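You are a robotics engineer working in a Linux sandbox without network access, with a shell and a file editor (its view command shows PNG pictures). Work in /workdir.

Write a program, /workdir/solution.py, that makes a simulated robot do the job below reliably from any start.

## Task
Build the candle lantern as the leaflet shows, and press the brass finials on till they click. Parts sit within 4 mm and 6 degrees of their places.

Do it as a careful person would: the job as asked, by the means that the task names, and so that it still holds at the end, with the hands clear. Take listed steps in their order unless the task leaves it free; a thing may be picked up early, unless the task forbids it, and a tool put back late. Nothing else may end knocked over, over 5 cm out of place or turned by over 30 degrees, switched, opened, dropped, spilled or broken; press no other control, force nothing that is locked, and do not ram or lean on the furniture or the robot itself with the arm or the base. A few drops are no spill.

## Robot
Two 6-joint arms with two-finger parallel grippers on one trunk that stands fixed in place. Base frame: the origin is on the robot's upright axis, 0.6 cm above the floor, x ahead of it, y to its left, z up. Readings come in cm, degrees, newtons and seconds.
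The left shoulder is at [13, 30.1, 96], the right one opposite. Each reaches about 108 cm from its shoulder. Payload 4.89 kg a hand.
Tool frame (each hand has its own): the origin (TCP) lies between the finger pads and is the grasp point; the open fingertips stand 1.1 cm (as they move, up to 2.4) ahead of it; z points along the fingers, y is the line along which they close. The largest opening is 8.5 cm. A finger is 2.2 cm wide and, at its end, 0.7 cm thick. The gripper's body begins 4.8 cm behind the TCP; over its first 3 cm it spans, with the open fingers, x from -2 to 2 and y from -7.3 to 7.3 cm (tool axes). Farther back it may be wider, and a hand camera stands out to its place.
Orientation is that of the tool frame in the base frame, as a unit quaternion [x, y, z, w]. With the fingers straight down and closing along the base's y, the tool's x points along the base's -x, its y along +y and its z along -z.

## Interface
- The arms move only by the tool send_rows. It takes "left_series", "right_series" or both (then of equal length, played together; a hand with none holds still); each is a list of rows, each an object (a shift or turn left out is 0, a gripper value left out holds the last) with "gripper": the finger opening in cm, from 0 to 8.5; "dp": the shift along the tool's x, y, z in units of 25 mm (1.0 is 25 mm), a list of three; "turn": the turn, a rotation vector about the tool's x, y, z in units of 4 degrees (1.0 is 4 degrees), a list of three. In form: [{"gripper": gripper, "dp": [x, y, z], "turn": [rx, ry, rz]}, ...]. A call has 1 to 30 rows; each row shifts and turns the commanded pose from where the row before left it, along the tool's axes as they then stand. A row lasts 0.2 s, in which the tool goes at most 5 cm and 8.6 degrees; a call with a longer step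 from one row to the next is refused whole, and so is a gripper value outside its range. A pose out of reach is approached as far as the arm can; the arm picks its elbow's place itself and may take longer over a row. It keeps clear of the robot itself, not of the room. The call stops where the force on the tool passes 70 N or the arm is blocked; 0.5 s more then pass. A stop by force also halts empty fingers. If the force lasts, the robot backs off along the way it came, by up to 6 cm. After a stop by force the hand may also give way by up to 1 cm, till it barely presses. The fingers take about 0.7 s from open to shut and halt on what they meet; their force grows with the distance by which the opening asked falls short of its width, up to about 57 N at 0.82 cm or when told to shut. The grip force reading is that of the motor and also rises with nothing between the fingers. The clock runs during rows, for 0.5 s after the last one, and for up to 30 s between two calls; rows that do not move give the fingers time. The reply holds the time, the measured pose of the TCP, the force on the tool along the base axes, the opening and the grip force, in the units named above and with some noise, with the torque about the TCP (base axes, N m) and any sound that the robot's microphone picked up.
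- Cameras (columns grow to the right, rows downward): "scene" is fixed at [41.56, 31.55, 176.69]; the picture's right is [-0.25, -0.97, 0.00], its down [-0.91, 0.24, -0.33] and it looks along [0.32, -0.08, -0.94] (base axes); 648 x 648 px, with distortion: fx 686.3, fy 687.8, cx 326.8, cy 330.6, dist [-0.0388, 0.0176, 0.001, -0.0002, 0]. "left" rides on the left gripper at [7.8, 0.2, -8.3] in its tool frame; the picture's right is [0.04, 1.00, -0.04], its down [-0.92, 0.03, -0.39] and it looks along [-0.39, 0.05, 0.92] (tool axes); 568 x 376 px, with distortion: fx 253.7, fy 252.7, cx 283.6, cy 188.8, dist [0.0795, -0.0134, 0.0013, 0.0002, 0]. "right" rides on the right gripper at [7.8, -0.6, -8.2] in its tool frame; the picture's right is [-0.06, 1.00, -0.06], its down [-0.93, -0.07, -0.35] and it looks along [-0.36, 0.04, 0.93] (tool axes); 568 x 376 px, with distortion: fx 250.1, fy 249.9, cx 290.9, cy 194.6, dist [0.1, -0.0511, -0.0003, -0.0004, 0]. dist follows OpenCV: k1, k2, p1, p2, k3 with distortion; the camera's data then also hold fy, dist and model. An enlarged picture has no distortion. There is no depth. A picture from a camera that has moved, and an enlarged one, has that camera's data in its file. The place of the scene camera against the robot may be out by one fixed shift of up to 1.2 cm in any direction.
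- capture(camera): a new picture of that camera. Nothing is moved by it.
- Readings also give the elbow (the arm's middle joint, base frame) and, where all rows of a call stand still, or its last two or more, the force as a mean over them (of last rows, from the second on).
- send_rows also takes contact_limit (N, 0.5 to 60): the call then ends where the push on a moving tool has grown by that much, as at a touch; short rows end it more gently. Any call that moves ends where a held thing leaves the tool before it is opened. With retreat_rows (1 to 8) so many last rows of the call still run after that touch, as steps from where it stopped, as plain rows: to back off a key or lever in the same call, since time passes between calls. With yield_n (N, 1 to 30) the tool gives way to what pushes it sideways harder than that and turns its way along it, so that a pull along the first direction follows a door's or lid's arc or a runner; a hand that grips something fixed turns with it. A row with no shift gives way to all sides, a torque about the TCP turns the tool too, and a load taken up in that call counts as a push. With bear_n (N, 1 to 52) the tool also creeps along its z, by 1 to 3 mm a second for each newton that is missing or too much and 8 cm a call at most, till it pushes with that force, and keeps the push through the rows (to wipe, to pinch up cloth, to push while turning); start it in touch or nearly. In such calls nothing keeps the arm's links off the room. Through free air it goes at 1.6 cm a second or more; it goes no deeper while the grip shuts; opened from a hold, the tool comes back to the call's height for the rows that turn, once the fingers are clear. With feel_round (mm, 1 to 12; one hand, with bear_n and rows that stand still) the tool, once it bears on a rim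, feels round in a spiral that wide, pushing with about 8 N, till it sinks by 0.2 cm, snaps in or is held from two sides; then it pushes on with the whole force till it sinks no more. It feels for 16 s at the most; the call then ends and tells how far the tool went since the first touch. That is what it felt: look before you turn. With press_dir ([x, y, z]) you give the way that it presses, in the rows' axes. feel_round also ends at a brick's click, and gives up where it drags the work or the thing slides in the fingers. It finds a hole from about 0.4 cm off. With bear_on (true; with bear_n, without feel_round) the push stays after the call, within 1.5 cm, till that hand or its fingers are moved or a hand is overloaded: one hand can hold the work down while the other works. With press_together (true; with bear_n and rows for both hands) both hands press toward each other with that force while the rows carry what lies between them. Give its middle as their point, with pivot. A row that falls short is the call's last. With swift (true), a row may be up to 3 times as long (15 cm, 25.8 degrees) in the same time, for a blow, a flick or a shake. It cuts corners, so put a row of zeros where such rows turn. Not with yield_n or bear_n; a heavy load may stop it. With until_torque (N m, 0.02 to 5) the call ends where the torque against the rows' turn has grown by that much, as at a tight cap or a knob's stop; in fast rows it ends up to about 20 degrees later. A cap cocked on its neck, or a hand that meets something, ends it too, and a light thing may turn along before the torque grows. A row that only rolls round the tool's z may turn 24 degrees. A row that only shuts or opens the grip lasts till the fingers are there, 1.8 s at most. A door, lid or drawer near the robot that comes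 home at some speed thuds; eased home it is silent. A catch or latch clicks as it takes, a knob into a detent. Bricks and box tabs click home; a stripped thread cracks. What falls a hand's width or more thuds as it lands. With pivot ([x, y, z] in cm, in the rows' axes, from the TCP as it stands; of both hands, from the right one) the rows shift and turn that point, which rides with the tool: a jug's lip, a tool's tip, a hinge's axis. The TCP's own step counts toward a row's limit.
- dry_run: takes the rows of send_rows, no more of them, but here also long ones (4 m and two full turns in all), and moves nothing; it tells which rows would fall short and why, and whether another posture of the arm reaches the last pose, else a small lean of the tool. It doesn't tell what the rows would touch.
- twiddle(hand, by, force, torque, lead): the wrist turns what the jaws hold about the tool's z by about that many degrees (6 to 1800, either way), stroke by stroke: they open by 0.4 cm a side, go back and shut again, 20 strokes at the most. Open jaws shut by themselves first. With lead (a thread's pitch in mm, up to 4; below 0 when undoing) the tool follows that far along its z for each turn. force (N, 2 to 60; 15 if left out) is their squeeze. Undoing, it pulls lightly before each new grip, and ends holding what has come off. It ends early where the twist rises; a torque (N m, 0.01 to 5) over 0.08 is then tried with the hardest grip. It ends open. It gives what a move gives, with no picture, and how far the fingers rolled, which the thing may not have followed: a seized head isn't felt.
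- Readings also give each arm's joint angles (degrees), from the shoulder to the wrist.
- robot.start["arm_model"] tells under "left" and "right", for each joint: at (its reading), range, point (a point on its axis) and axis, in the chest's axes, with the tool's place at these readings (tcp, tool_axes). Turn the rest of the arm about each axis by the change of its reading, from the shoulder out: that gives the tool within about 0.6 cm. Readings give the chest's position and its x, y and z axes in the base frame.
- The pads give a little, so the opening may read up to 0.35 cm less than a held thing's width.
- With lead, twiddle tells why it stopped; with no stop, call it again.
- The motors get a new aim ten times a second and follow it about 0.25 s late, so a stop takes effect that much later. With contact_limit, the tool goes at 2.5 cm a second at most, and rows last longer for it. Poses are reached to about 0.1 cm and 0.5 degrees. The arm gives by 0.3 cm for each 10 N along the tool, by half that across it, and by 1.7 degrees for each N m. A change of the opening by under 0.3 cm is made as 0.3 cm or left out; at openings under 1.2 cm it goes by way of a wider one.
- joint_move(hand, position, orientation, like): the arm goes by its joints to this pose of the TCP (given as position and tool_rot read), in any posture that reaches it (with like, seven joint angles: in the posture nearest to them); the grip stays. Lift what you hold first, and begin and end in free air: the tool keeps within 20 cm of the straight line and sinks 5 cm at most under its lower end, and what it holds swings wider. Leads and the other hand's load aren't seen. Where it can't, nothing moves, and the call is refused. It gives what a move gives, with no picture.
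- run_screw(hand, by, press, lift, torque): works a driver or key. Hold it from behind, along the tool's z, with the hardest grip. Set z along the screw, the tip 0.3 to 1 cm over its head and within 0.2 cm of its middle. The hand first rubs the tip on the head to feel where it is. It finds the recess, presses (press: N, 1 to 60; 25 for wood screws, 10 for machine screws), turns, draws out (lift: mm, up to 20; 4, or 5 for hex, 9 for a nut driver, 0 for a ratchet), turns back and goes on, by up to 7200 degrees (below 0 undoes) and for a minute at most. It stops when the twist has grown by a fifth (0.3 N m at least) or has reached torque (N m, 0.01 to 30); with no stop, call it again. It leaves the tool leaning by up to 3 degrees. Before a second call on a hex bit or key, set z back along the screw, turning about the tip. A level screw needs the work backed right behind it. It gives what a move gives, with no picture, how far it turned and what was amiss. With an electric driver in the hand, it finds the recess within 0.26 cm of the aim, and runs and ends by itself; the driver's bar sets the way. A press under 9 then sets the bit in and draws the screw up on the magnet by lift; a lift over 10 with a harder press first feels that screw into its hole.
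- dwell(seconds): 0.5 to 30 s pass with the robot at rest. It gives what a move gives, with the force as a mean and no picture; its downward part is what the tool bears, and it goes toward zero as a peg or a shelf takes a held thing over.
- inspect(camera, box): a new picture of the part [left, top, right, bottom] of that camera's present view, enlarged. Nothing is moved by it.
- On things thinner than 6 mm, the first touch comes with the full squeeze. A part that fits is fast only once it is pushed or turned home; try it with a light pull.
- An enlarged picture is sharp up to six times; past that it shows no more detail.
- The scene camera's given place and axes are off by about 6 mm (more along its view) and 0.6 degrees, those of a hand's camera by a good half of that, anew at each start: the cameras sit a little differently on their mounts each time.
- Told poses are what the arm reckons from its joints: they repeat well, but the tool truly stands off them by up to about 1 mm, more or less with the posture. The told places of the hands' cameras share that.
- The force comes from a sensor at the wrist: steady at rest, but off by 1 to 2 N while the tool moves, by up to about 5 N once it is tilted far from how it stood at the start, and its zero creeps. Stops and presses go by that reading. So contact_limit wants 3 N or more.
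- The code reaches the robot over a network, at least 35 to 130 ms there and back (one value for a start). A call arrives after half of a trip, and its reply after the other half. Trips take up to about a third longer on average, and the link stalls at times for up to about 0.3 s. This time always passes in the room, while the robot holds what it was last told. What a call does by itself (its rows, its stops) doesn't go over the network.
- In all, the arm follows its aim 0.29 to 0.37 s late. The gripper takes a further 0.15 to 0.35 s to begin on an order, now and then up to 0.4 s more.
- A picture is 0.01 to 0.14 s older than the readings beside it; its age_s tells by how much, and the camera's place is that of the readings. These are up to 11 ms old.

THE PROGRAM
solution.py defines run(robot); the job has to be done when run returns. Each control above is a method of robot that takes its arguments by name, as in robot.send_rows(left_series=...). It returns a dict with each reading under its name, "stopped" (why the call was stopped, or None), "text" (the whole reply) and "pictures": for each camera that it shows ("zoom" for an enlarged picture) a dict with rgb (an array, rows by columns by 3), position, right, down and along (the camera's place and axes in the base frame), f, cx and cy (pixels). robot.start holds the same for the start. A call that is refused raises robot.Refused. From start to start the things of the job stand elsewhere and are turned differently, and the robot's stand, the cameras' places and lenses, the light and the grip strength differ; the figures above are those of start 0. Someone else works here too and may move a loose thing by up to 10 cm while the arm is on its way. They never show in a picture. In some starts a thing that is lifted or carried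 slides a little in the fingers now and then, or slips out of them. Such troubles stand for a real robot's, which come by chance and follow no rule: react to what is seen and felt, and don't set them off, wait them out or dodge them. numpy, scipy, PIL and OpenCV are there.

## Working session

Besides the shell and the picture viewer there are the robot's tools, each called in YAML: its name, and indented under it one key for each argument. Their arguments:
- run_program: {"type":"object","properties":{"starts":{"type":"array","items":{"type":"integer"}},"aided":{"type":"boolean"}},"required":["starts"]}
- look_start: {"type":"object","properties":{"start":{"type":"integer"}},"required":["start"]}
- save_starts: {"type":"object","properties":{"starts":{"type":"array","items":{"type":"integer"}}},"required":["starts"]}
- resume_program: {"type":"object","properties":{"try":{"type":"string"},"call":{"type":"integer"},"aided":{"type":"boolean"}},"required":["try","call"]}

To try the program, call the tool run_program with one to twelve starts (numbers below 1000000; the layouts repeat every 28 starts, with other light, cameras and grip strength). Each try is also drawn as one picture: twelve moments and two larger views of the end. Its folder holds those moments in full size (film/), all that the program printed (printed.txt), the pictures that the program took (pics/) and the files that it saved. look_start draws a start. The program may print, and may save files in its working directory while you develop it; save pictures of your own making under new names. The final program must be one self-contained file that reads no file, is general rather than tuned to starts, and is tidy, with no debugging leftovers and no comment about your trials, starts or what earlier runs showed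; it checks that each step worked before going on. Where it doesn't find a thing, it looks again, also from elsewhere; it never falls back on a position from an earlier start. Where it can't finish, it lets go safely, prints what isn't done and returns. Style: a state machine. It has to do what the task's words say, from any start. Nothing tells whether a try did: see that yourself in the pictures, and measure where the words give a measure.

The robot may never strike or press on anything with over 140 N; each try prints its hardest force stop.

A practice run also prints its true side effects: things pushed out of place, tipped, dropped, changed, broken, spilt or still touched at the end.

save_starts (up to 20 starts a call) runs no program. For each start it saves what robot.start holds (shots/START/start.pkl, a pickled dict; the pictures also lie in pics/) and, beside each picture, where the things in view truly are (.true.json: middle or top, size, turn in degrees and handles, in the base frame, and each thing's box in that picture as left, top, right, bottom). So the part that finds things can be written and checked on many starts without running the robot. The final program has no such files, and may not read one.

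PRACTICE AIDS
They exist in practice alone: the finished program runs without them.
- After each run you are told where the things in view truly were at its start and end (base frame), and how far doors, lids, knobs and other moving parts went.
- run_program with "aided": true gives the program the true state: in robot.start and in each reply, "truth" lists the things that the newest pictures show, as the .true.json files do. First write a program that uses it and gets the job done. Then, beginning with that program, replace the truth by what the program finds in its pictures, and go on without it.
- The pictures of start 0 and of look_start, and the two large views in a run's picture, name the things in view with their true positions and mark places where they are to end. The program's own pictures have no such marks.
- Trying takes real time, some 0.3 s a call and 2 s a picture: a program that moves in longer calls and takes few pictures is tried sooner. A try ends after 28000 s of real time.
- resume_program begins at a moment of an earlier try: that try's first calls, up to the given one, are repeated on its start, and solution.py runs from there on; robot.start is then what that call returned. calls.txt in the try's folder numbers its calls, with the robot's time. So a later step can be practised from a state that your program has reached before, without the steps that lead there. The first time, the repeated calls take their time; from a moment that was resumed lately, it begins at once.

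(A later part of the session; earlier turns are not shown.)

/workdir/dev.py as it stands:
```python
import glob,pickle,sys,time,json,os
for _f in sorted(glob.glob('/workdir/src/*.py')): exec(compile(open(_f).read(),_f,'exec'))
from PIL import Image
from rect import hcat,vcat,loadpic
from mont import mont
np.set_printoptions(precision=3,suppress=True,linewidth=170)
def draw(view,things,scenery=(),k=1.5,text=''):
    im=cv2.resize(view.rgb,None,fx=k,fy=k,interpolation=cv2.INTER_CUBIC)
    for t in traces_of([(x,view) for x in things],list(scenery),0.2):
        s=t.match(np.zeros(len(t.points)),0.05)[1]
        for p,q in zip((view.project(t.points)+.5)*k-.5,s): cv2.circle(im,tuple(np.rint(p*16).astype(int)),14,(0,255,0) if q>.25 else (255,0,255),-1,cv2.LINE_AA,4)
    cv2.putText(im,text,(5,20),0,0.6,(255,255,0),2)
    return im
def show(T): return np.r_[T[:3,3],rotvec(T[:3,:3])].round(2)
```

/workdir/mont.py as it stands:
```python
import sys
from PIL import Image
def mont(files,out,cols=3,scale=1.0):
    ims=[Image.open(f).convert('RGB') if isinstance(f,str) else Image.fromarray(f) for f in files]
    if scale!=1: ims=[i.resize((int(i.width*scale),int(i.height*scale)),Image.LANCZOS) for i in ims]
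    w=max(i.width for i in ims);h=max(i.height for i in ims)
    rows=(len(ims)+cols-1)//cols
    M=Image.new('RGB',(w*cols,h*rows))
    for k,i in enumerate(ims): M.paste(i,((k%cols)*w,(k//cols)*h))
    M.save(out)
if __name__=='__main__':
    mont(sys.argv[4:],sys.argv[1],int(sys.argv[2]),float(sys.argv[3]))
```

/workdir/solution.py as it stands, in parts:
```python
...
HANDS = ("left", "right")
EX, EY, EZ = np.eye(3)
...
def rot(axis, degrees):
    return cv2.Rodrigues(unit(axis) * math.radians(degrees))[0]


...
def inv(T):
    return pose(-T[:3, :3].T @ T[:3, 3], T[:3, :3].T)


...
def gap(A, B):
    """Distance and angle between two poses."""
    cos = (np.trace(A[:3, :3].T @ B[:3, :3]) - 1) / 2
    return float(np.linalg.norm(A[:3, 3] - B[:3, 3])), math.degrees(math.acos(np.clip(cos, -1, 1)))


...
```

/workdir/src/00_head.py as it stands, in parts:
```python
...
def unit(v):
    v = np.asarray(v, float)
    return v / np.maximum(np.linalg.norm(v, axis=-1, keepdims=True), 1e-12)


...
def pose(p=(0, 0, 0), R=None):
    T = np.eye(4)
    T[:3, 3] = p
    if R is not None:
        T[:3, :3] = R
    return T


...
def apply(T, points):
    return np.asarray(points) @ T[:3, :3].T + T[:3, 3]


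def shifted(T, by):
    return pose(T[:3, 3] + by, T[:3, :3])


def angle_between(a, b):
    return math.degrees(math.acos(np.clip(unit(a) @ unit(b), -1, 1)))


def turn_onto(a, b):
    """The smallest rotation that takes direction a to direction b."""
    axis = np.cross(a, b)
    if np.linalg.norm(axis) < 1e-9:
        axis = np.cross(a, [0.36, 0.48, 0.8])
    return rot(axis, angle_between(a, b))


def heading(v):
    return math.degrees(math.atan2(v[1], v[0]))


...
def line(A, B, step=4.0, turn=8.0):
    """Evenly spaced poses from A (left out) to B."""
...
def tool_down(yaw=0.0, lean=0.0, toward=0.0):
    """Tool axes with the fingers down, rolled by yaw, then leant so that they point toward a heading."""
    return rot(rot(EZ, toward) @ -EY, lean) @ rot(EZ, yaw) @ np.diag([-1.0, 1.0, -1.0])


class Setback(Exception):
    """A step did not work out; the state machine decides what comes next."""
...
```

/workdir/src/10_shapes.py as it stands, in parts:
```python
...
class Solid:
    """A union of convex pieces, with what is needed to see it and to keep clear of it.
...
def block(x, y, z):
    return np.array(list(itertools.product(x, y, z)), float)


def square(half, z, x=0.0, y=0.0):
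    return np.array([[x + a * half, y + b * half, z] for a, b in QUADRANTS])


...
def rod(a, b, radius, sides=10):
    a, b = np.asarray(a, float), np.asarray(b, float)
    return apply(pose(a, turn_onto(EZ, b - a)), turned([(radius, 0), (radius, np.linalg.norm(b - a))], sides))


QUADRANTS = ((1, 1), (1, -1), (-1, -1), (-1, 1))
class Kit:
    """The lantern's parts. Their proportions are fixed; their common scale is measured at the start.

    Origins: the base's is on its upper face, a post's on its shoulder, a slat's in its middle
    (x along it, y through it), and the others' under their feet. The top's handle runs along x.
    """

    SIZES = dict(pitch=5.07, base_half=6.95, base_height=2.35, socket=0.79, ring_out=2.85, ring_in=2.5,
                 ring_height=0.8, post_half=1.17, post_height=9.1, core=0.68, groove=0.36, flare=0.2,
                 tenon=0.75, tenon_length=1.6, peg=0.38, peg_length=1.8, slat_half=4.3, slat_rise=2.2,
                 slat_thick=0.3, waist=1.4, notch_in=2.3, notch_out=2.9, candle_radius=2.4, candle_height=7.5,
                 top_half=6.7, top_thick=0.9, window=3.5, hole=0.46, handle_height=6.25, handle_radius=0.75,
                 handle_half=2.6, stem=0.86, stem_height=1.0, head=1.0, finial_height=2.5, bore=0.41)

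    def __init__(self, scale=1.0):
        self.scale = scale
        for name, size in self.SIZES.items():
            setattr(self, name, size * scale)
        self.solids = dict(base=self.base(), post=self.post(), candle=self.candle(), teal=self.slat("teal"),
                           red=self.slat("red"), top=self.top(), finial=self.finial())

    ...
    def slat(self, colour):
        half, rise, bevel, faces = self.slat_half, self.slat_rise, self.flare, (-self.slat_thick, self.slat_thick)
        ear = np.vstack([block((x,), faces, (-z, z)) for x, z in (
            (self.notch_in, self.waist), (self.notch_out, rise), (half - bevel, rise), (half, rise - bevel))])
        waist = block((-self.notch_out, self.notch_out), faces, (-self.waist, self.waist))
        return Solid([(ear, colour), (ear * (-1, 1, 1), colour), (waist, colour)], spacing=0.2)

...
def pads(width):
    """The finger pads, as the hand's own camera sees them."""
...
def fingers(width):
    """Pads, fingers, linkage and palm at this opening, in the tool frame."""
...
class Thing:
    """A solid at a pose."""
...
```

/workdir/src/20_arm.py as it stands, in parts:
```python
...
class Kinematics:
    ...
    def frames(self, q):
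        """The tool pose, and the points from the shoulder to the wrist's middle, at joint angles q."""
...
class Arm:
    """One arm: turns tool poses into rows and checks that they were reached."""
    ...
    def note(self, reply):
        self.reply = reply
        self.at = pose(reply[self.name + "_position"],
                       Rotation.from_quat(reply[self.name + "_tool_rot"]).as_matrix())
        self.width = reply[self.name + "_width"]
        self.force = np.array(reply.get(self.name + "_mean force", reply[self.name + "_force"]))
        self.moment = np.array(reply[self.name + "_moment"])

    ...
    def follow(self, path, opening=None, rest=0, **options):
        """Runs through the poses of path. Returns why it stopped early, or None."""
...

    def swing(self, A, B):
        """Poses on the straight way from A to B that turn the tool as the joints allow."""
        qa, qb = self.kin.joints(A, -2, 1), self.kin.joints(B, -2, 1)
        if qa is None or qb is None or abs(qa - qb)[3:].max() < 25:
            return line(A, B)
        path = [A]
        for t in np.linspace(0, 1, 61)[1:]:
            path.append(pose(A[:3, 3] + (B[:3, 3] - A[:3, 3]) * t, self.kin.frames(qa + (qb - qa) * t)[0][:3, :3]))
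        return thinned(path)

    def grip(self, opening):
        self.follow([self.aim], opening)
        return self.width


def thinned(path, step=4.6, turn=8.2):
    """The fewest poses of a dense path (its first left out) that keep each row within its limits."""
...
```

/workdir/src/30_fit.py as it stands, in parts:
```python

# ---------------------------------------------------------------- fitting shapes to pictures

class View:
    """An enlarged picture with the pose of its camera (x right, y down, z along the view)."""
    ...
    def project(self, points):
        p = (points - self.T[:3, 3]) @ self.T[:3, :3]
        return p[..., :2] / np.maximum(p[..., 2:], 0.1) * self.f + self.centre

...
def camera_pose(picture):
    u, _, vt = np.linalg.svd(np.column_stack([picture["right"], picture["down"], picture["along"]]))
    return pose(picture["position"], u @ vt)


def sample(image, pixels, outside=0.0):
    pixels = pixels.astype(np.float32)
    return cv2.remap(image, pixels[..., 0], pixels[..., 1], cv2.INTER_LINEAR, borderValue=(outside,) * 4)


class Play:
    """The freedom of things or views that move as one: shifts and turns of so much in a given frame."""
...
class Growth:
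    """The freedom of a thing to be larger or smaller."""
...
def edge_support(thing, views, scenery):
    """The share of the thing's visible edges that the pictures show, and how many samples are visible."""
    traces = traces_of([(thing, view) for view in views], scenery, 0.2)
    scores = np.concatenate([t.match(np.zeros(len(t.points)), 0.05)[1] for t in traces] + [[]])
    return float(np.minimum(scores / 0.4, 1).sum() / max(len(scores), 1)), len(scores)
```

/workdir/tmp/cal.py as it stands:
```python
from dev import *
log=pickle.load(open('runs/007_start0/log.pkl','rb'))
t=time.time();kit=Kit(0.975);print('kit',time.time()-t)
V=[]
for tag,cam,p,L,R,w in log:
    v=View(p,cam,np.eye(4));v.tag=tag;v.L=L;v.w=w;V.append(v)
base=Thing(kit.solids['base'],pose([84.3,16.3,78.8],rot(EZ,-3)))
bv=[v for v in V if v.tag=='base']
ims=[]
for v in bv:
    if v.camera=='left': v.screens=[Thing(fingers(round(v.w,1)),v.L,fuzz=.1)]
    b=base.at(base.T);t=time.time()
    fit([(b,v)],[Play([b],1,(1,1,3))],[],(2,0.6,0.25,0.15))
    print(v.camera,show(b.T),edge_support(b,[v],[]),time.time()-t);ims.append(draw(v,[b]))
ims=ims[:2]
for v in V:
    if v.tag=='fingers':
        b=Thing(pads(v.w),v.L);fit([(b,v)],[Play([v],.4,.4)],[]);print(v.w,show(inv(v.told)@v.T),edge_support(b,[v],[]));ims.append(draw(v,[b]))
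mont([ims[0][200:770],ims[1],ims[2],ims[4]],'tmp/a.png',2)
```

View /workdir/tmp/a.png

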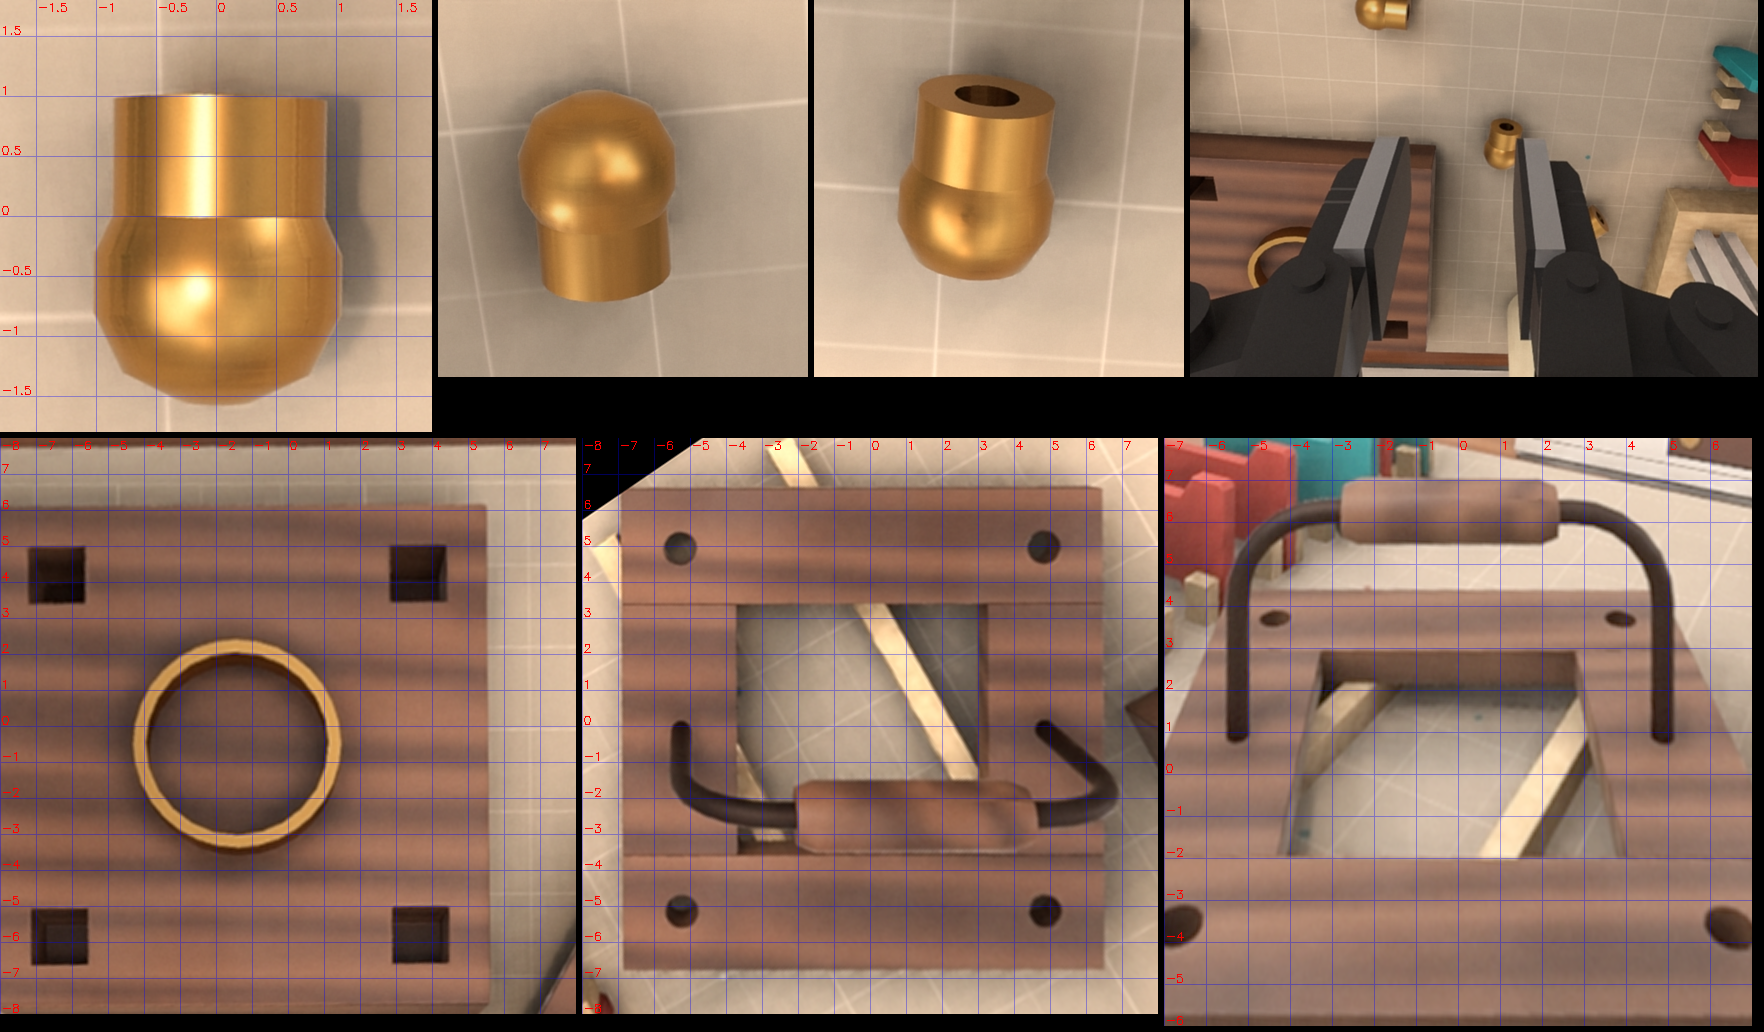

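```bash
cd /workdir; echo $PYTHONPATH; cat > py <<'E'
#!/bin/bash
cd /workdir; PYTHONPATH=/workdir:$PYTHONPATH OMP_NUM_THREADS=1 OPENBLAS_NUM_THREADS=1 exec python3 "$@"
E
chmod +x py; rm tmp/a.png; ./py tmp/cal.py
```

```text
kit 0.08782339096069336
scene [83.16 16.32 77.06  0.48  0.58 -2.63] (0.9998530463573145, 300) 0.10059571266174316
left [83.86 16.36 79.39  0.12  0.3  -2.62] (0.9856911415758376, 300) 0.07110905647277832
left [83.83 16.39 79.41  0.15  0.3  -2.65] (0.9653608291259835, 300) 0.06828761100769043
left [84.38 16.27 79.38 -0.09  0.12 -2.65] (0.9854194687559694, 300) 0.0702061653137207
left [83.91 16.91 79.3  -0.25  0.   -2.61] (0.9698493346780462, 300) 0.07281947135925293
left [83.58 16.34 79.14  0.02 -0.   -2.59] (0.9829539979340713, 300) 0.07376909255981445
left [83.76 16.11 79.14  0.02 -0.05 -2.63] (0.9798180885281319, 300) 0.07414889335632324
left [83.83 16.68 79.43  0.33  0.28 -2.66] (0.9805038423779269, 300) 0.070281982421875
8.53 [ 0.28  0.1   0.64  0.02 -0.03  0.15] (0.7904670860012819, 233)
5.04 [ 0.31  0.07  0.63 -0.05 -0.2   0.11] (0.9044726278061344, 266)
2.52 [ 0.35  0.09  0.64  0.01 -0.39  0.23] (0.883985512017398, 227)
0.0 [-0.26 -0.19 -0.01  0.05  0.05  0.17] (0.7100299021356652, 108)
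```

```bash
cd /workdir; cat >> dev.py <<'E'
from scipy.spatial import cKDTree
class Dims:
    "dev: free part sizes"
    def __init__(s,things,kind,names,scale):
        s.things,s.kind,s.names,s.scale=things,kind,names,scale;s.used=np.zeros(len(names));s.build()
    def solid(s):
        k=Kit.__new__(Kit);k.scale=s.scale
        for n,v in Kit.SIZES.items(): setattr(k,n,v*s.scale)
        return k.slat(s.kind) if s.kind in('teal','red') else getattr(k,s.kind)()
    def build(s):
        so=s.solid()
        for t in s.things:t.solid=so
        s.alt=[]
        for n in s.names:
            Kit.SIZES[n]+=1e-5;s.alt.append(cKDTree(s.solid().edges[:,:3]));Kit.SIZES[n]-=1e-5
    def slope(s,tr):
        J=np.zeros((len(tr.points),len(s.names)))
        if any(tr.thing is t for t in s.things):
            x=apply(inv(tr.thing.T),tr.points);pl=tr.pull@tr.thing.T[:3,:3]
            for k,a in enumerate(s.alt):
                d,i=a.query(x);J[:,k]=np.where(d<1e-3,((a.data[i]-x)*pl).sum(1)/1e-5*0.2,0)
        return J
    def move(s,step):
        s.used+=step
        for n,d in zip(s.names,step):Kit.SIZES[n]+=d*0.2
        s.build()
    def __str__(s): return ', '.join(f'{n}={Kit.SIZES[n]:.3f}' for n in s.names)
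E
cat > tmp/cal.py <<'E'
from dev import *
log=pickle.load(open('runs/007_start0/log.pkl','rb'))
S=0.9765
kit=Kit(S)
V=[]
for tag,cam,p,L,R,w in log:
    v=View(p,cam,pose([.3,.08,.63]) if cam=='left' else np.eye(4));v.tag=tag;v.L=L;v.w=w;V.append(v)
    if cam=='left' and tag!='fingers': v.screens=[Thing(fingers(round(v.w,1)),v.L,fuzz=.1)]
LV=[v for v in V if v.camera=='left'];G=lambda t:[v for v in LV if v.tag==t]
base=Thing(kit.solids['base'],pose([84.2,16.6,78.8],rot(EZ,-2.6)))
d=Dims([base],'base',['pitch','base_half','base_height','socket','ring_out','ring_in','ring_height'],S)
fit([(base,v) for v in G('base')],[Play([base],1,(1,1,3)),Play(LV,.5,.5),d],[],(.39,.25,.15,.15))
print(d,show(base.T),show(inv(LV[0].told)@LV[0].T))
for v in G('base'):
    b=base.at(base.T);fit([(b,v)],[Play([b],1,1)],[],(.25,.15));print('  ',show(inv(base.T)@b.T))
sv=[v for v in V if v.camera=='scene'];fit([(base,sv[0])],[Play(sv,1.2,.6)],[],(3,.6,.2));print('scene',show(inv(sv[0].told)@sv[0].T))
ims=[]
for v in G('fingers'):
    b=Thing(pads(v.w),v.L);fit([(b,v)],[Play([b],.2,0)],[],(.25,.15));print('pads',v.w,show(inv(v.L)@b.T));ims.append(draw(v,[b]))
ims=ims[1:2]
top=Thing(kit.solids['top'],pose([72.8,3.4,77.45],rot(EZ,58)))
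fit([(top,v) for v in G('top')],[Play([top],1,1)],[])
d=Dims([top],'top',['pitch','top_half','top_thick','window','hole','handle_height','handle_radius','handle_half'],S)
fit([(top,v) for v in G('top')],[Play([top],1,1),d],[],(.3,.2,.15));print(d,show(top.T),edge_support(top,G('top'),[]));ims.append(draw(G('top')[2],[top]))
f=Thing(kit.solids['finial'],pose([69.6,21.5,77.5],turn_onto(EZ,rot(EZ,-94)@EX))@pose([0,0,-1.22]))
fit([(f,v) for v in G('fin')],[Play([f],1,10)],[])
d=Dims([f],'finial',['stem','stem_height','head','finial_height','bore'],S)
fit([(f,v) for v in G('fin')],[Play([f],1,10),d],[],(.3,.2,.15));print(d,f.middle,f.T[:3,2],edge_support(f,G('fin'),[]));ims.append(draw(G('fin')[4],[f]))
P=[Thing(kit.solids['post'],pose([x,y,78.45],rot(EZ,a))) for x,y,a in[(89.4,44.8,87),(89.1,39.1,87),(83.2,45.1,88),(82.9,39.4,174)]]
d=Dims(P,'post',['post_half','post_height','core','groove','flare','peg','peg_length'],S)
fit([(p,v) for p in P for v in G('rack')],[Play([p],.3,2) for p in P]+[d],P,(.25,.2,.15,.15));print(d,[(show(p.T),edge_support(p,G('rack'),P)) for p in P]);ims.append(draw(G('rack')[3],P,P))
P=[Thing(kit.solids['teal'],pose([x,y,78.65],rot(EZ,a))) for x,y,a in[(72,42.4,-94),(76.9,42.6,-93)]]
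d=Dims(P,'teal',['slat_half','slat_rise','slat_thick','waist','notch_in','notch_out','flare'],S)
fit([(p,v) for p in P for v in G('slat')],[Play([p],.3,2) for p in P]+[d],P,(.25,.2,.15,.15));print(d,[(show(p.T),edge_support(p,G('slat'),P)) for p in P])
c=Thing(kit.solids['candle'],pose([90.4,30.5,76.5]))
d=Dims([c],'candle',['candle_radius','candle_height'],S)
fit([(c,v) for v in G('rack')+G('base')],[Play([c],(.3,.3,0),0),d],[],(.25,.2,.15,.15));print(d,show(c.T),edge_support(c,G('rack')+G('base'),[]))
mont(ims,'tmp/a.png',2)
E
./py tmp/cal.py
```

```text
pitch=5.054, base_half=6.982, base_height=2.313, socket=0.792, ring_out=2.826, ring_in=2.472, ring_height=0.795 [84.16 16.62 78.78  0.02 -0.   -2.98] [ 0.34  0.09  0.63  0.05 -0.27  0.27]
   [ 0.01  0.01  0.02 -0.03  0.1   0.02]
   [-0.   -0.    0.    0.02  0.03  0.  ]
   [ 0.   -0.   -0.   -0.04 -0.05 -0.05]
   [-0.01 -0.   -0.01 -0.05  0.11 -0.03]
   [-0.   -0.01 -0.01  0.05 -0.07  0.01]
   [ 0.01  0.01  0.   -0.01  0.07  0.04]
   [-0.01  0.    0.01  0.1   0.06  0.02]
scene [-0.84 -0.32 -1.55  0.58  0.13  0.26]
pads 8.53 [ 0.02  0.   -0.02  0.    0.    0.  ]
pads 5.04 [-0.  0.  0.  0.  0.  0.]
pads 2.52 [ 0.01  0.   -0.02  0.    0.    0.  ]
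pads 0.0 [ 0.01  0.13 -0.02  0.    0.    0.  ]
pitch=5.061, top_half=6.701, top_thick=0.921, window=3.514, hole=0.437, handle_height=6.332, handle_radius=0.711, handle_half=2.528 [72.83  3.43 77.48  0.   -0.09 57.85] (0.9042887193741845, 1200)
stem=0.867, stem_height=0.909, head=1.004, finial_height=2.464, bore=0.416 [69.627 21.528 77.555] [-0.092 -0.996  0.005] (0.9971800245553112, 403)
post_half=1.172, post_height=8.928, core=0.700, groove=0.324, flare=0.187, peg=0.385, peg_length=1.858 [(array([89.39, 44.78, 78.62,  0.05, -0.1 , 86.93]), (0.8652365718248413, 845)), (array([89.1 , 39.08, 78.61, -0.04, -0.01, 86.85]), (0.9060981219815435, 965)), (array([83.23, 45.1 , 78.62,  0.07, -0.04, 88.14]), (0.9009137373149062, 962)), (array([ 82.93,  39.41,  78.61,   0.04,  -0.08, 173.52]), (0.921054408476847, 954))]
slat_half=4.305, slat_rise=2.184, slat_thick=0.281, waist=1.420, notch_in=2.348, notch_out=2.926, flare=0.157 [(array([ 71.99,  42.39,  78.69,   0.02,  -0.09, -94.26]), (0.9864089477345411, 531)), (array([ 76.97,  42.56,  78.68,   0.07,  -0.1 , -93.02]), (0.9400337075449046, 587))]
candle_radius=2.416, candle_height=7.633 [90.39 30.46 76.5   0.    0.    0.  ] (0.9243093947909282, 516)
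```

View /workdir/tmp/a.png

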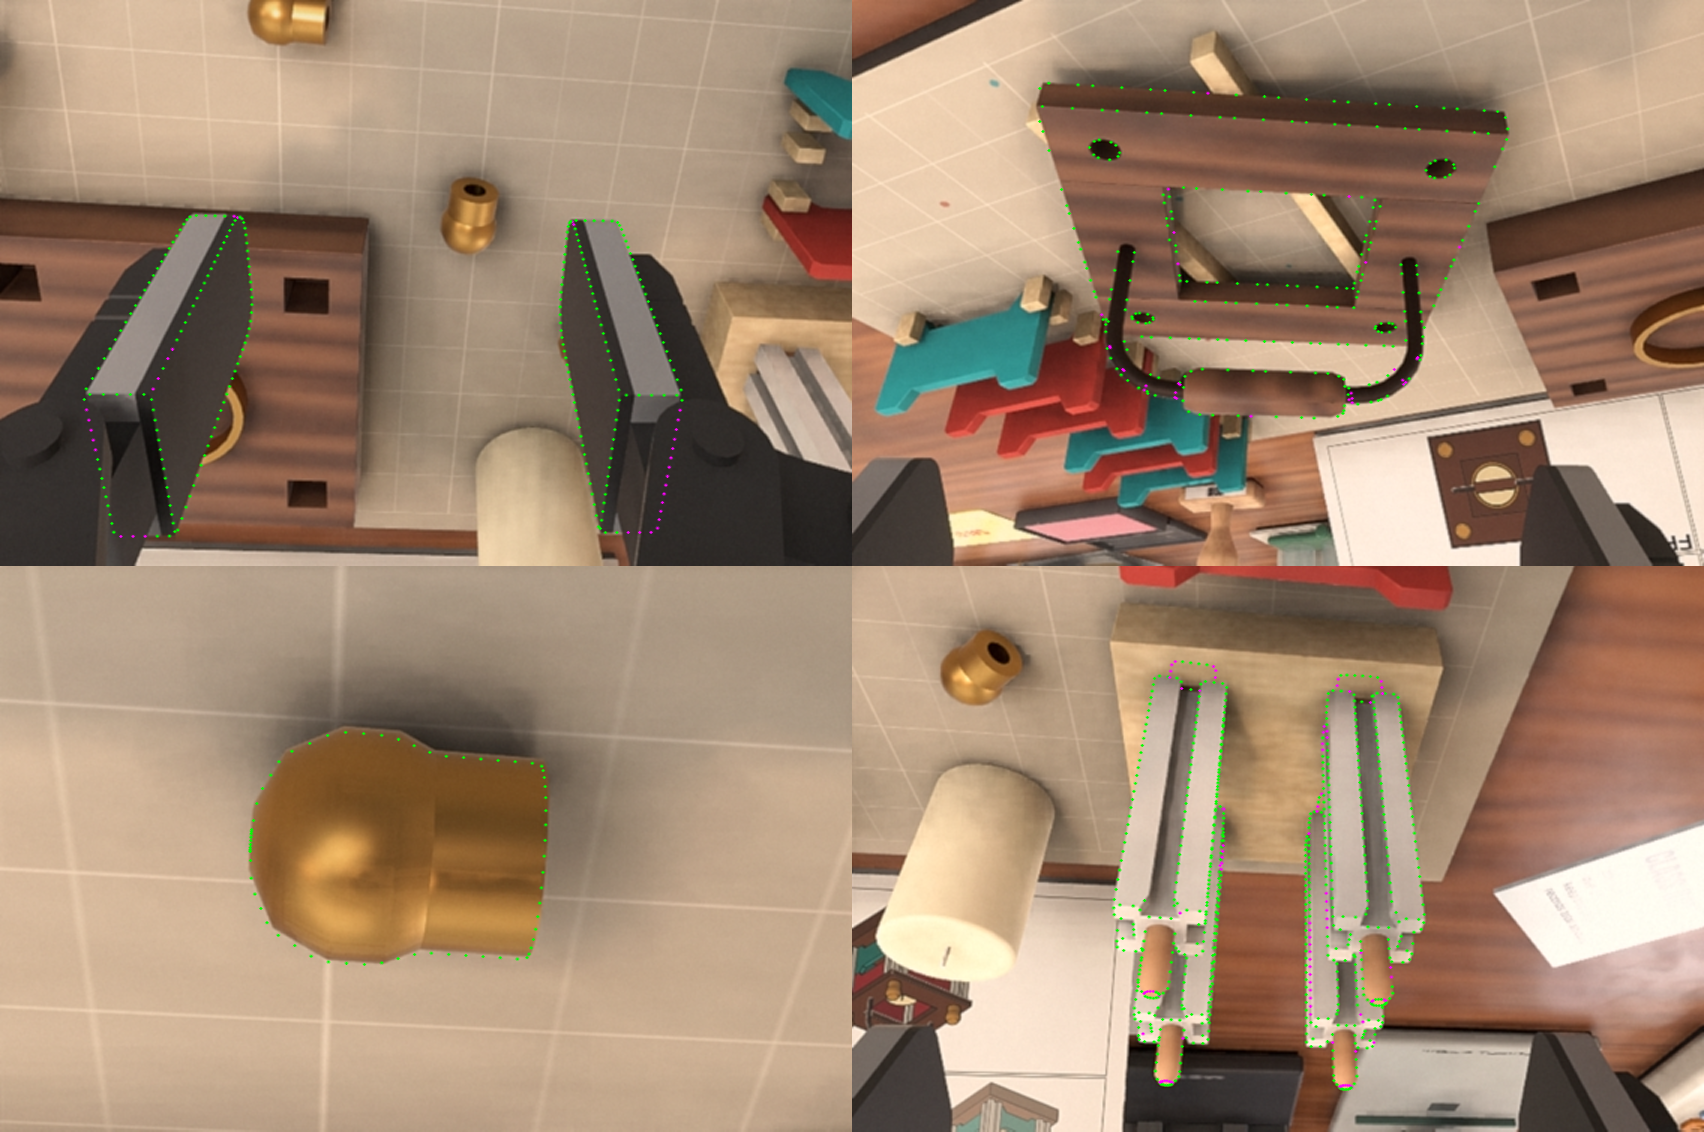

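```bash
cd /workdir; python3 - <<'E'
s=open('src/10_shapes.py').read()
a=s.index('    SIZES = dict(');b=s.index('    def __init__(self, scale=1.0)')
s=s[:a]+'''    SIZES = dict(pitch=5.055, base_half=6.985, base_height=2.3, socket=0.79, ring_out=2.825, ring_in=2.475,
                 ring_height=0.8, post_half=1.172, post_height=8.93, core=0.7, groove=0.33, flare=0.19,
                 tenon=0.75, tenon_length=1.7, peg=0.385, peg_length=1.87, rack_height=2.1, slat_half=4.305,
                 slat_rise=2.19, slat_thick=0.285, waist=1.42, notch_in=2.34, notch_out=2.92, candle_radius=2.41,
                 candle_height=7.55, top_half=6.7, top_thick=0.92, window=3.51, hole=0.44, handle_height=6.32,
                 handle_radius=0.71, handle_half=2.53, stem=0.867, stem_height=0.93, head=1.0,
                 finial_height=2.465, bore=0.416)

'''+s[b:]
open('src/10_shapes.py','w').write(s)
E
cat > src/40_cell.py <<'E'

# ---------------------------------------------------------------- the workplace: looking and moving in it

@functools.cache
def link(length, radius, overhang):
    return Solid([(rod(-overhang * EZ, (length + overhang) * EZ, radius), "")], spacing=5)


@functools.cache
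def probes(solid):
    """Points about 0.6 cm apart that stand for a solid in tests of clearance."""
    points = np.vstack([solid.edges[solid.edges[:, 12] > 0, :3], solid.skin[:, :3]])
    corners = solid.vertices[np.unique(np.rint(solid.vertices / 0.2), axis=0, return_index=True)[1]]
    return np.vstack([corners, points[np.unique(np.rint(points / 0.8), axis=0, return_index=True)[1]]])


def clearance(points, radii, things, within=1.5):
    """The least distance between some balls and some things, up to within."""
    least = within
    for thing in things:
        near = np.linalg.norm(points - thing.middle, axis=1) - radii < thing.solid.radius + least
        if near.any():
            size = np.broadcast_to(radii, len(points))[near]
            distances = thing.solid.distance(apply(inv(thing.T), points[near]), size + max(least, 0))
            least = min(least, (distances - size).min())
    return float(least)


class Cell:
    """The robot, its cameras and what is known of the things around it."""

    LINK_RADII = (6.5, 6.5, 5.0, 5.5, 5.5)

    def __init__(self, robot):
        self.robot = robot
        self.arms = {name: Arm(robot, name) for name in HANDS}
        self.lenses = robot.start["pictures"]
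        self.mounts = {name: inv(arm.at) @ camera_pose(self.lenses[name]) for name, arm in self.arms.items()}
        self.corrections = {name: np.eye(4) for name in self.lenses}
        self.kit = Kit()
        self.mat = None        # frame on the mat, under the base as first found; x points to the leaflet
        self.relief = None     # heights of holders and clutter on the desk
        self.fixtures = []     # desk, leaflet and post rack
        self.built = []        # the base and the parts that are in it
        self.loose = []        # the parts still to go in

    @property
    def base(self):
        return self.built[0]

    @property
    def table(self):
        return self.mat[2, 3]

    def things(self, but=None):
        return [t for t in self.fixtures + self.built + self.loose if t is not but]

    def other(self, arm):
        return self.arms["left" if arm.name == "right" else "right"]

    # -- the robot's own body

    def body(self, arm):
        """The arm and its hand as they stand."""
        things = [Thing(fingers(round(min(arm.width, 8.5), 1)), arm.at, fuzz=0.08),
                  Thing(link(14, 4.6, 0), arm.at @ pose(-24.5 * EZ)),
                  Thing(link(3, 2.6, 0), arm.at @ self.mounts[arm.name] @ pose(-4 * EZ))]
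        joints = arm.kin.frames(arm.joints)[1]
        for a, b, radius in zip(joints, joints[1:], self.LINK_RADII):
            things.append(Thing(link(round(np.linalg.norm(b - a)), radius, 6), pose(a, turn_onto(EZ, b - a))))
        return things

    def balls(self, arm, T, q):
        """Balls that cover the arm and the hand camera, from the gripper's body back."""
        points = [apply(T, [-13.5 * EZ, -17 * EZ, -20.5 * EZ, -26 * EZ, (5, 0, -11.3),
                            apply(self.mounts[arm.name], -1.5 * EZ)])]
        radii = [4.4, 4.6, 5.0, 5.5, 1.5, 2.7]
        joints = arm.kin.frames(q)[1]
        for a, b, radius in zip(joints, joints[1:], self.LINK_RADII):
            points.append(np.linspace(a, b, math.ceil(np.linalg.norm(b - a) / 5) + 1))
            radii += [radius] * len(points[-1])
        return np.vstack(points), np.array(radii)

    def room(self, arm, T, width, things, load=None, within=1.5):
        """How far the arm, its fingers and its load (a thing in the tool frame) stay clear at tool pose T."""
        q = arm.kin.joints(T, 1.5, 7)
        if q is None:
            return -np.inf
        points = apply(T, probes(fingers(round(width, 1))))
        if load is not None:
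            points = np.vstack([points, apply(T @ load.T, probes(load.solid))])
        centres, radii = self.balls(arm, T, q)
        least = clearance(centres, radii + 0.5, things, clearance(points, 0.0, things, within))
        if self.relief is not None:
            least = min(least, self.relief.clearance(np.vstack([points, centres - np.outer(radii, EZ)])))
        return least

    def obstacles(self, arm, but=None):
        """All that the arm has to keep clear of; the other arm counts as somewhat thicker than it is."""
        other = self.other(arm)
        joints = np.vstack([other.kin.frames(other.joints)[1], other.at[:3, 3]])
        return self.things(but) + [Thing(link(round(np.linalg.norm(b - a)), radius + 3, 8), pose(a, turn_onto(EZ, b - a)))
                                   for a, b, radius in zip(joints, joints[1:], self.LINK_RADII + (8.0,))]

    # -- moving

    def route(self, arm, A, B, width, things, load=None):
        """Legs of a free way from A to B: up, across and down. None if there is none."""
        def free(path, least):
            return all(self.room(arm, T, width, things, load) >= least for T in path)

        def fine(start, path):
            return [T for a, b in zip([start] + path, path) for T in line(a, b, 2.3, 9)]

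        tight = [min(self.room(arm, T, width, things, load) - 0.15, 0.0) for T in (A, B)]
        low, high = sorted((A[2, 3], B[2, 3]))
        for pull, height in itertools.product((0, 10, 22), [low] + [high + rise for rise in (0, 3, 6, 9, 12, 16, 20)]):
            ends = [shifted(T, max(height - T[2, 3], 0) * EZ) for T in (A, B)]
            if not free(ends, 1.0):
                continue
            across = arm.swing(*ends, pull)
            if not free(across[len(across) // 2::3], 1.0) or not free(fine(ends[0], across), 1.0):
                continue
            if free(line(A, ends[0], 1.0), tight[0]) and free(line(B, ends[1], 1.0), tight[1]):
                legs = [line(A, ends[0], 3.0), across, line(ends[1], B, 3.0)]
                return [leg for leg, start in zip(legs, [A] + ends) if max(gap(start, leg[-1])) > 0.01] or [[B]]
        return None

    def travel(self, arm, T, opening=None, load=None):
        """Takes the hand to pose T through free air."""
        width = max(arm.width, opening or 0)
        legs = self.route(arm, arm.aim, T, min(width, 8.5), self.obstacles(arm), load)
        if legs is None:
            raise Setback(f"the {arm.name} hand has no free way")
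        stopped = arm.follow([T for leg in legs for T in leg + leg[-1:]], opening)
        arm.aim = arm.at.copy()
        if stopped:
            raise Setback(stopped)

    def vantage(self, arm, target, distance, direction=EZ, near=None):
        """A free tool pose whose camera sees the target from that far, as nearly as it can from that direction."""
        mount, options = self.mounts[arm.name], []
        outward = heading(target - arm.kin.origin)
        near = arm.joints if near is None else near
        for lean, side, roll in itertools.product((0, 12, 24, 36, 48), (0, -40, 40, -80, 80), range(-120, 121, 30)):
            R = tool_down(outward + roll, lean, outward + side)
            T = pose(target - R @ apply(mount, distance * EZ), R)
            q = arm.kin.joints(T, bend=24)
            if q is not None and (lean or not side):
                options.append((angle_between(-R @ mount[:3, 2], direction) + 0.06 * abs(q - near)[3:].sum(), T))
        things = self.obstacles(arm)
        for _, T in sorted(options, key=lambda option: option[0]):
            if self.room(arm, T, 8.5, things, within=2.5) >= 2.5:
                return T
        return None

    def watch_pose(self, arm):
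        """Where an idle hand waits: before the desk's edge and to its own side, with the lantern in view."""
        mount, target = self.mounts[arm.name], self.mat[:3, 3] + 8 * EZ
        ahead = heading(self.mat[:3, 0])
        for distance, aside in itertools.product((54, 60, 68), (42, 34, 50, 26)):
            toward = ahead - arm.kin.side * aside
            R = tool_down(toward, 62 - angle_between(mount[:3, 2], EZ), toward)
            T = pose(target - R @ apply(mount, distance * EZ), R)
            if arm.kin.joints(T) is not None:
                return T
        raise Setback(f"the {arm.name} hand has no place to wait")

    def park(self, arm):
        T = self.watch_pose(arm)
        if gap(arm.at, T)[0] > 3:
            self.travel(arm, T)
        if arm.opening < 8.5:
            arm.grip(8.5)

    def take_up(self, arm):
        """Makes this the working arm."""
        self.park(self.other(arm))
        return arm

    # -- looking

    def look(self, camera, points=None, margin=1.0):
        """An enlarged picture that holds the points with a margin, or all that the camera sees."""
        lens = self.lenses[camera]
        full = np.array(lens["rgb"].shape[1::-1], float)
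        low, high = np.zeros(2), full
        if points is not None:
            T = self.arms[camera].at @ self.mounts[camera] if camera in self.arms else camera_pose(lens)
            p = apply(inv(T @ self.corrections[camera]), points)
            depth = np.maximum(p[:, 2:], 1.0)
            xy = np.vstack([(p[:, :2] - margin) / depth, (p[:, :2] + margin) / depth]).clip(-1.2, 1.2)
            pixels = (xy * lens["f"] + (lens["cx"], lens["cy"])).clip(0, full)
            size = full * np.clip((np.ptp(pixels, axis=0) / full).max(), 1 / 6, 1)
            low = ((pixels.min(0) + pixels.max(0) - size) / 2).clip(0, full - size)
            high = low + size
        reply = self.robot.inspect(camera=camera, box=np.rint([*low, *high]).astype(int).tolist())
        view = View(reply["pictures"]["zoom"], camera, self.corrections[camera])
        for arm in self.arms.values():
            view.screens += self.body(arm)[:1 if arm.name == camera else None]
        return view

    def patch(self, x, y, height=8.0):
        """The corners of a space above the mat."""
        return apply(self.mat, block(x, y, (0, height)))


def outline(things):
    return np.vstack([apply(t.T, t.solid.vertices) for t in things])

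E
python3 - <<'E'
s=open('src/20_arm.py').read()
a=s.index('    def swing(self');b=s.index('    def grip(self')
s=s[:a]+'''    def swing(self, A, B, pull=0.0):
        """Poses from A to B that turn the tool as the joints allow, bowed toward the shoulder by pull."""
        qa, qb = self.kin.joints(A, -2, 1), self.kin.joints(B, -2, 1)
        if qa is None or qb is None or (abs(qa - qb)[3:].max() < 25 and not pull):
            return line(A, B, 4.6)
        path = [A]
        for t in np.linspace(0, 1, 81)[1:]:
            p = A[:3, 3] + (B[:3, 3] - A[:3, 3]) * t
            p += pull * math.sin(math.pi * t) * unit((self.kin.origin - p) * (1, 1, 0))
            path.append(pose(p, self.kin.frames(qa + (qb - qa) * t)[0][:3, :3]))
        return thinned(path)

'''+s[b:]
s=s.replace('''        self.width = reply[self.name + "_width"]
''','''        self.width = reply[self.name + "_width"]
        self.joints = np.delete(reply[self.name + "_joint angles"], 2)
''')
open('src/20_arm.py','w').write(s)
E
cat > src/50_setup.py <<'E'

# ---------------------------------------------------------------- finding the base, calibrating the cameras

DESK_HEIGHT = 77.0  # only where the search for the base begins; the cameras measure the true height


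def ring_candidates(view, height):
    """Places at this height where a bright ring lies on a darker ground, the likeliest first."""
    step, corner = 0.2, np.array([45.0, -45.0])
    grid = np.mgrid[0:375, 0:700].transpose(1, 2, 0) * step + corner
    pixels = view.project(np.dstack([grid, np.full(grid.shape[:2], height)]))
    green = np.log(sample(cv2.GaussianBlur(view.rgb[..., 1].astype(np.float32), (0, 0), 0.6), pixels) + 10)
    bright = cv2.dilate(green, np.ones((3, 3)))

    def at(image, radius, angle):
        return np.roll(image, np.rint(-radius / step * np.array([math.cos(angle), math.sin(angle)])).astype(int), (0, 1))

    score = sum((at(bright, 2.65, a) - np.maximum(at(bright, 1.7, a), at(bright, 3.6, a))).clip(-0.3, 0.3)
                for a in np.arange(24) * math.pi / 12)
    score = cv2.GaussianBlur(score, (0, 0), 1)
    peaks = np.argwhere((score == ndimage.maximum_filter(score, 15)) & (score > 1.5))
    peaks = sorted(peaks, key=lambda peak: -score[tuple(peak)])[:3]
    return [np.r_[grid[tuple(peak)], height] for peak in peaks]


def find_base(view, kit, height):
    """The bare base in a view, by its brass ring and its sockets; its upper face is near the given height."""
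    grey = view.rgb.mean(2, dtype=np.float32)
    sockets = np.vstack([square(0.4, 0, a * kit.pitch, b * kit.pitch) for a, b in QUADRANTS])
    for ring in ring_candidates(view, height + kit.ring_height):
        poses = [pose(ring - kit.ring_height * EZ, rot(EZ, yaw)) for yaw in range(-45, 45, 2)]
        dark = sample(grey, view.project(np.array([apply(T, sockets) for T in poses])), 255).mean(1)
        base = Thing(kit.solids["base"], poses[dark.argmin()], "base")
        if fit_by_sight(base, view):
            return base
    return None


def fit_by_sight(base, view):
    """Fits the base to one view, with most play along the line of sight."""
    sight = base.T[:3, 3] - view.T[:3, 3]
    frame = pose(base.T[:3, 3], turn_onto(EZ, sight))
    play = Play([base], (1, 1, 0.06 * np.linalg.norm(sight)), 2.5, frame)
    fit([(base, view)], [play], [], (1.2, 0.5, 0.2))
    support, count = edge_support(base, [view], [])
    return support > 0.7 and count > 100


def sight_pads(cell, arm):
    """Corrects the place of a hand's camera by its picture of the finger pads."""
    marks = Thing(pads(arm.width), arm.at)
    view = cell.look(arm.name, outline([marks]))
    view.screens = []
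    fit([(marks, view)], [Play([view], 0.5, 0.1)], [], (1.2, 0.5, 0.2))
    if edge_support(marks, [view], [])[0] < 0.45:
        return []
    cell.corrections[arm.name] = inv(view.told) @ view.T
    return [(marks, view)]


def set_base(cell, base):
    """Takes the base as standing level there, and the mat's frame from it."""
    base.T = pose(base.T[:3, 3], rot(EZ, heading(base.T[:3, 0])))
    cell.built = [base]
    cell.mat = shifted(base.T, -cell.kit.base_height * EZ)
    cell.fixtures = [Thing(Solid([(block((-27, 70), (-120, 120), (-12, 0)), "")], spacing=20), cell.mat, "desk")]


def first_sight(cell):
    """Finds the base roughly; if the scene camera does not show it, the hands draw back and look too."""
    for attempt in range(3):
        for camera in ("scene",) + HANDS:
            view = cell.look(camera)
            base = find_base(view, cell.kit, DESK_HEIGHT + cell.kit.base_height)
            if base is not None:
                sight = base.T[:3, 3] - view.T[:3, 3]
                base.T = shifted(base.T, sight * (DESK_HEIGHT + cell.kit.base_height - base.T[2, 3]) / sight[2])
                return set_base(cell, base)
        for arm in cell.arms.values():
            side = arm.kin.side
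            T = pose((45 + 8 * attempt, 15 + side * (42 - 10 * attempt), 112), tool_down(-25 * side, 25, -25 * side))
            arm.follow(arm.swing(arm.aim, T), rest=1)
    raise Setback("the lantern's base was not found")


def calibrate(cell):
    """Measures the base's place, the parts' scale and the true places of all three cameras."""
    arm = min(cell.arms.values(), key=lambda a: np.linalg.norm(cell.mat[:3, 3] - a.kin.origin) - 5 * a.kin.side)
    cell.take_up(arm)
    pairs, views, poses = [], [], []
    for direction in ((-0.3, 0, 1), (-0.4, -0.6, 1), (-0.2, 0.6, 1), (-0.9, 0, 1), (-0.6, 0.3, 1)):
        T = cell.vantage(arm, cell.base.T[:3, 3], 32, cell.mat[:3, :3] @ direction)
        if T is None:
            continue
        cell.travel(arm, shifted(T, max(cell.table + 19 - T[2, 3], 0) * EZ), 8.5)
        pairs += sight_pads(cell, arm)
        view = cell.look(arm.name, outline(cell.built), 2 if views else 5)
        base = find_base(view, cell.kit, cell.base.T[2, 3])
        if base is not None:
            views.append(view)
            poses.append(inv(view.T) @ base.T)
            set_base(cell, base)
        if len(views) >= 3 and pairs:
            break
    else:
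        raise Setback("the hand camera did not show the base and the fingers")
    every = views + [view for _, view in pairs]
    for view in every:
        view.T = view.told @ cell.corrections[arm.name]
    rows = np.vstack([np.column_stack([np.eye(3), -v.T[:3, :3] @ T[:3, 3]]) for v, T in zip(views, poses)])
    *place, scale = np.linalg.lstsq(rows, np.concatenate([v.T[:3, 3] for v in views]), rcond=None)[0]
    base = cell.base.at(pose(place, cell.base.T[:3, :3]))
    for reach in (0.5, 0.25, 0.15, 0.15):
        base.solid = Kit(scale).solids["base"]
        growth = Growth(base, 0.02)
        plays = [Play([base], 0.5, (0, 0, 1)), Play(every, 0.3, 0.5), growth]
        fit(pairs + [(base, view) for view in views], plays, [], (reach,))
        scale *= growth.factor
    cell.kit = Kit(scale)
    base.solid = cell.kit.solids["base"]
    if min(edge_support(base, [view], [])[0] for view in views) < 0.7:
        raise Setback("the views of the base do not agree")
    cell.corrections[arm.name] = inv(views[0].told) @ views[0].T
    set_base(cell, base)
    return arm, views


def calibrate_onlooker(cell, camera):
    """Corrects another camera's place by its picture of the measured base."""
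    pairs = sight_pads(cell, cell.arms[camera]) if camera in cell.arms else []
    view = cell.look(camera, outline([cell.base]), 3)
    every = [view] + [v for _, v in pairs]
    play = Play(every, 0.1, 0.7, pairs[0][0].T) if pairs else Play(every, 1.0, 0.7)
    fit([(cell.base, view)], [play], [], (3.5, 1.2, 0.4))
    fit(pairs + [(cell.base, view)], [play], [], (0.25, 0.15))
    support, count = edge_support(cell.base, [view], [])
    if support < 0.6 or count < 80:
        return None
    cell.corrections[camera] = inv(view.told) @ view.T
    return view

E
cat >> dev.py <<'E'
def shotview(s,cam='scene'):
    p=dict(pickle.load(open(f'shots/{s}/start.pkl','rb'))['pictures'][cam])
    K=np.array([[p['f'],0,p['cx']],[0,p['fy'],p['cy']],[0,0,1]]);K2=K.copy();K2[1,1]=p['f']
    p['rgb']=cv2.undistort(p['rgb'],K,np.array(p['dist']),None,K2);return View(p,cam,np.eye(4))
E
cat > tmp/t.py <<'E'
from dev import *
kit=Kit()
for s in sorted(map(int,os.listdir('shots'))):
    v=shotview(s);t=time.time();b=find_base(v,kit,79.3)
    if b is None: print(s,'NONE',ring_candidates(v,80.1));continue
    d=b.T[:3,3]-v.T[:3,3];p=b.T[:3,3]+d*(79.3-b.T[2,3])/d[2]
    if s<18 or s==37: print(s,p.round(1),round(heading(b.T[:3,0])),'%.2f'%edge_support(b,[v],[])[0],'L %.1f R %.1f'%(np.hypot(p[0]-6,p[1]-42),np.hypot(p[0]-6,p[1]+42)),round(time.time()-t,2))
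E
./py tmp/t.py
```

```text
0 [82.3 16.7 79.3] -3 0.99 L 80.4 R 96.3 0.12
1 [87.  17.8 79.3] -1 0.96 L 84.6 R 100.7 0.09
2 [86.3  1.8 79.3] -13 0.99 L 89.8 R 91.4 0.09
3 [84.2  1.8 79.3] -9 0.99 L 87.9 R 89.6 0.09
4 [85.1 16.7 79.3] 2 0.97 L 83.1 R 98.5 0.09
5 [85.1  0.1 79.3] -8 0.99 L 89.5 R 89.6 0.09
6 [84.2 22.9 79.3] 1 0.97 L 80.5 R 101.6 0.09
7 [82.  31.4 79.3] 5 0.98 L 76.7 R 105.6 0.1
8 [76.8 45.5 79.3] 15 0.97 L 70.9 R 112.6 0.09
9 [87.5  8.9 79.3] -10 0.97 L 88.0 R 96.1 0.09
10 [87.6 11.4 79.3] -9 1.00 L 87.2 R 97.5 0.09
11 [83.  35.6 79.3] 7 0.97 L 77.3 R 109.3 0.09
12 [85.5 15.5 79.3] -6 0.97 L 83.9 R 98.1 0.1
13 [86.3 -1.8 79.3] -13 0.97 L 91.4 R 89.8 0.1
14 [80.7 26.2 79.3] 7 0.98 L 76.4 R 101.1 0.1
15 [78.5 41.8 79.3] 8 0.99 L 72.5 R 110.8 0.09
16 [89.1  6.1 79.3] -12 0.98 L 90.5 R 96.0 0.09
17 [79.9 31.8 79.3] 8 0.96 L 74.6 R 104.5 0.09
37 [88.5 12.5 79.3] -10 0.89 L 87.6 R 98.8 0.09
```

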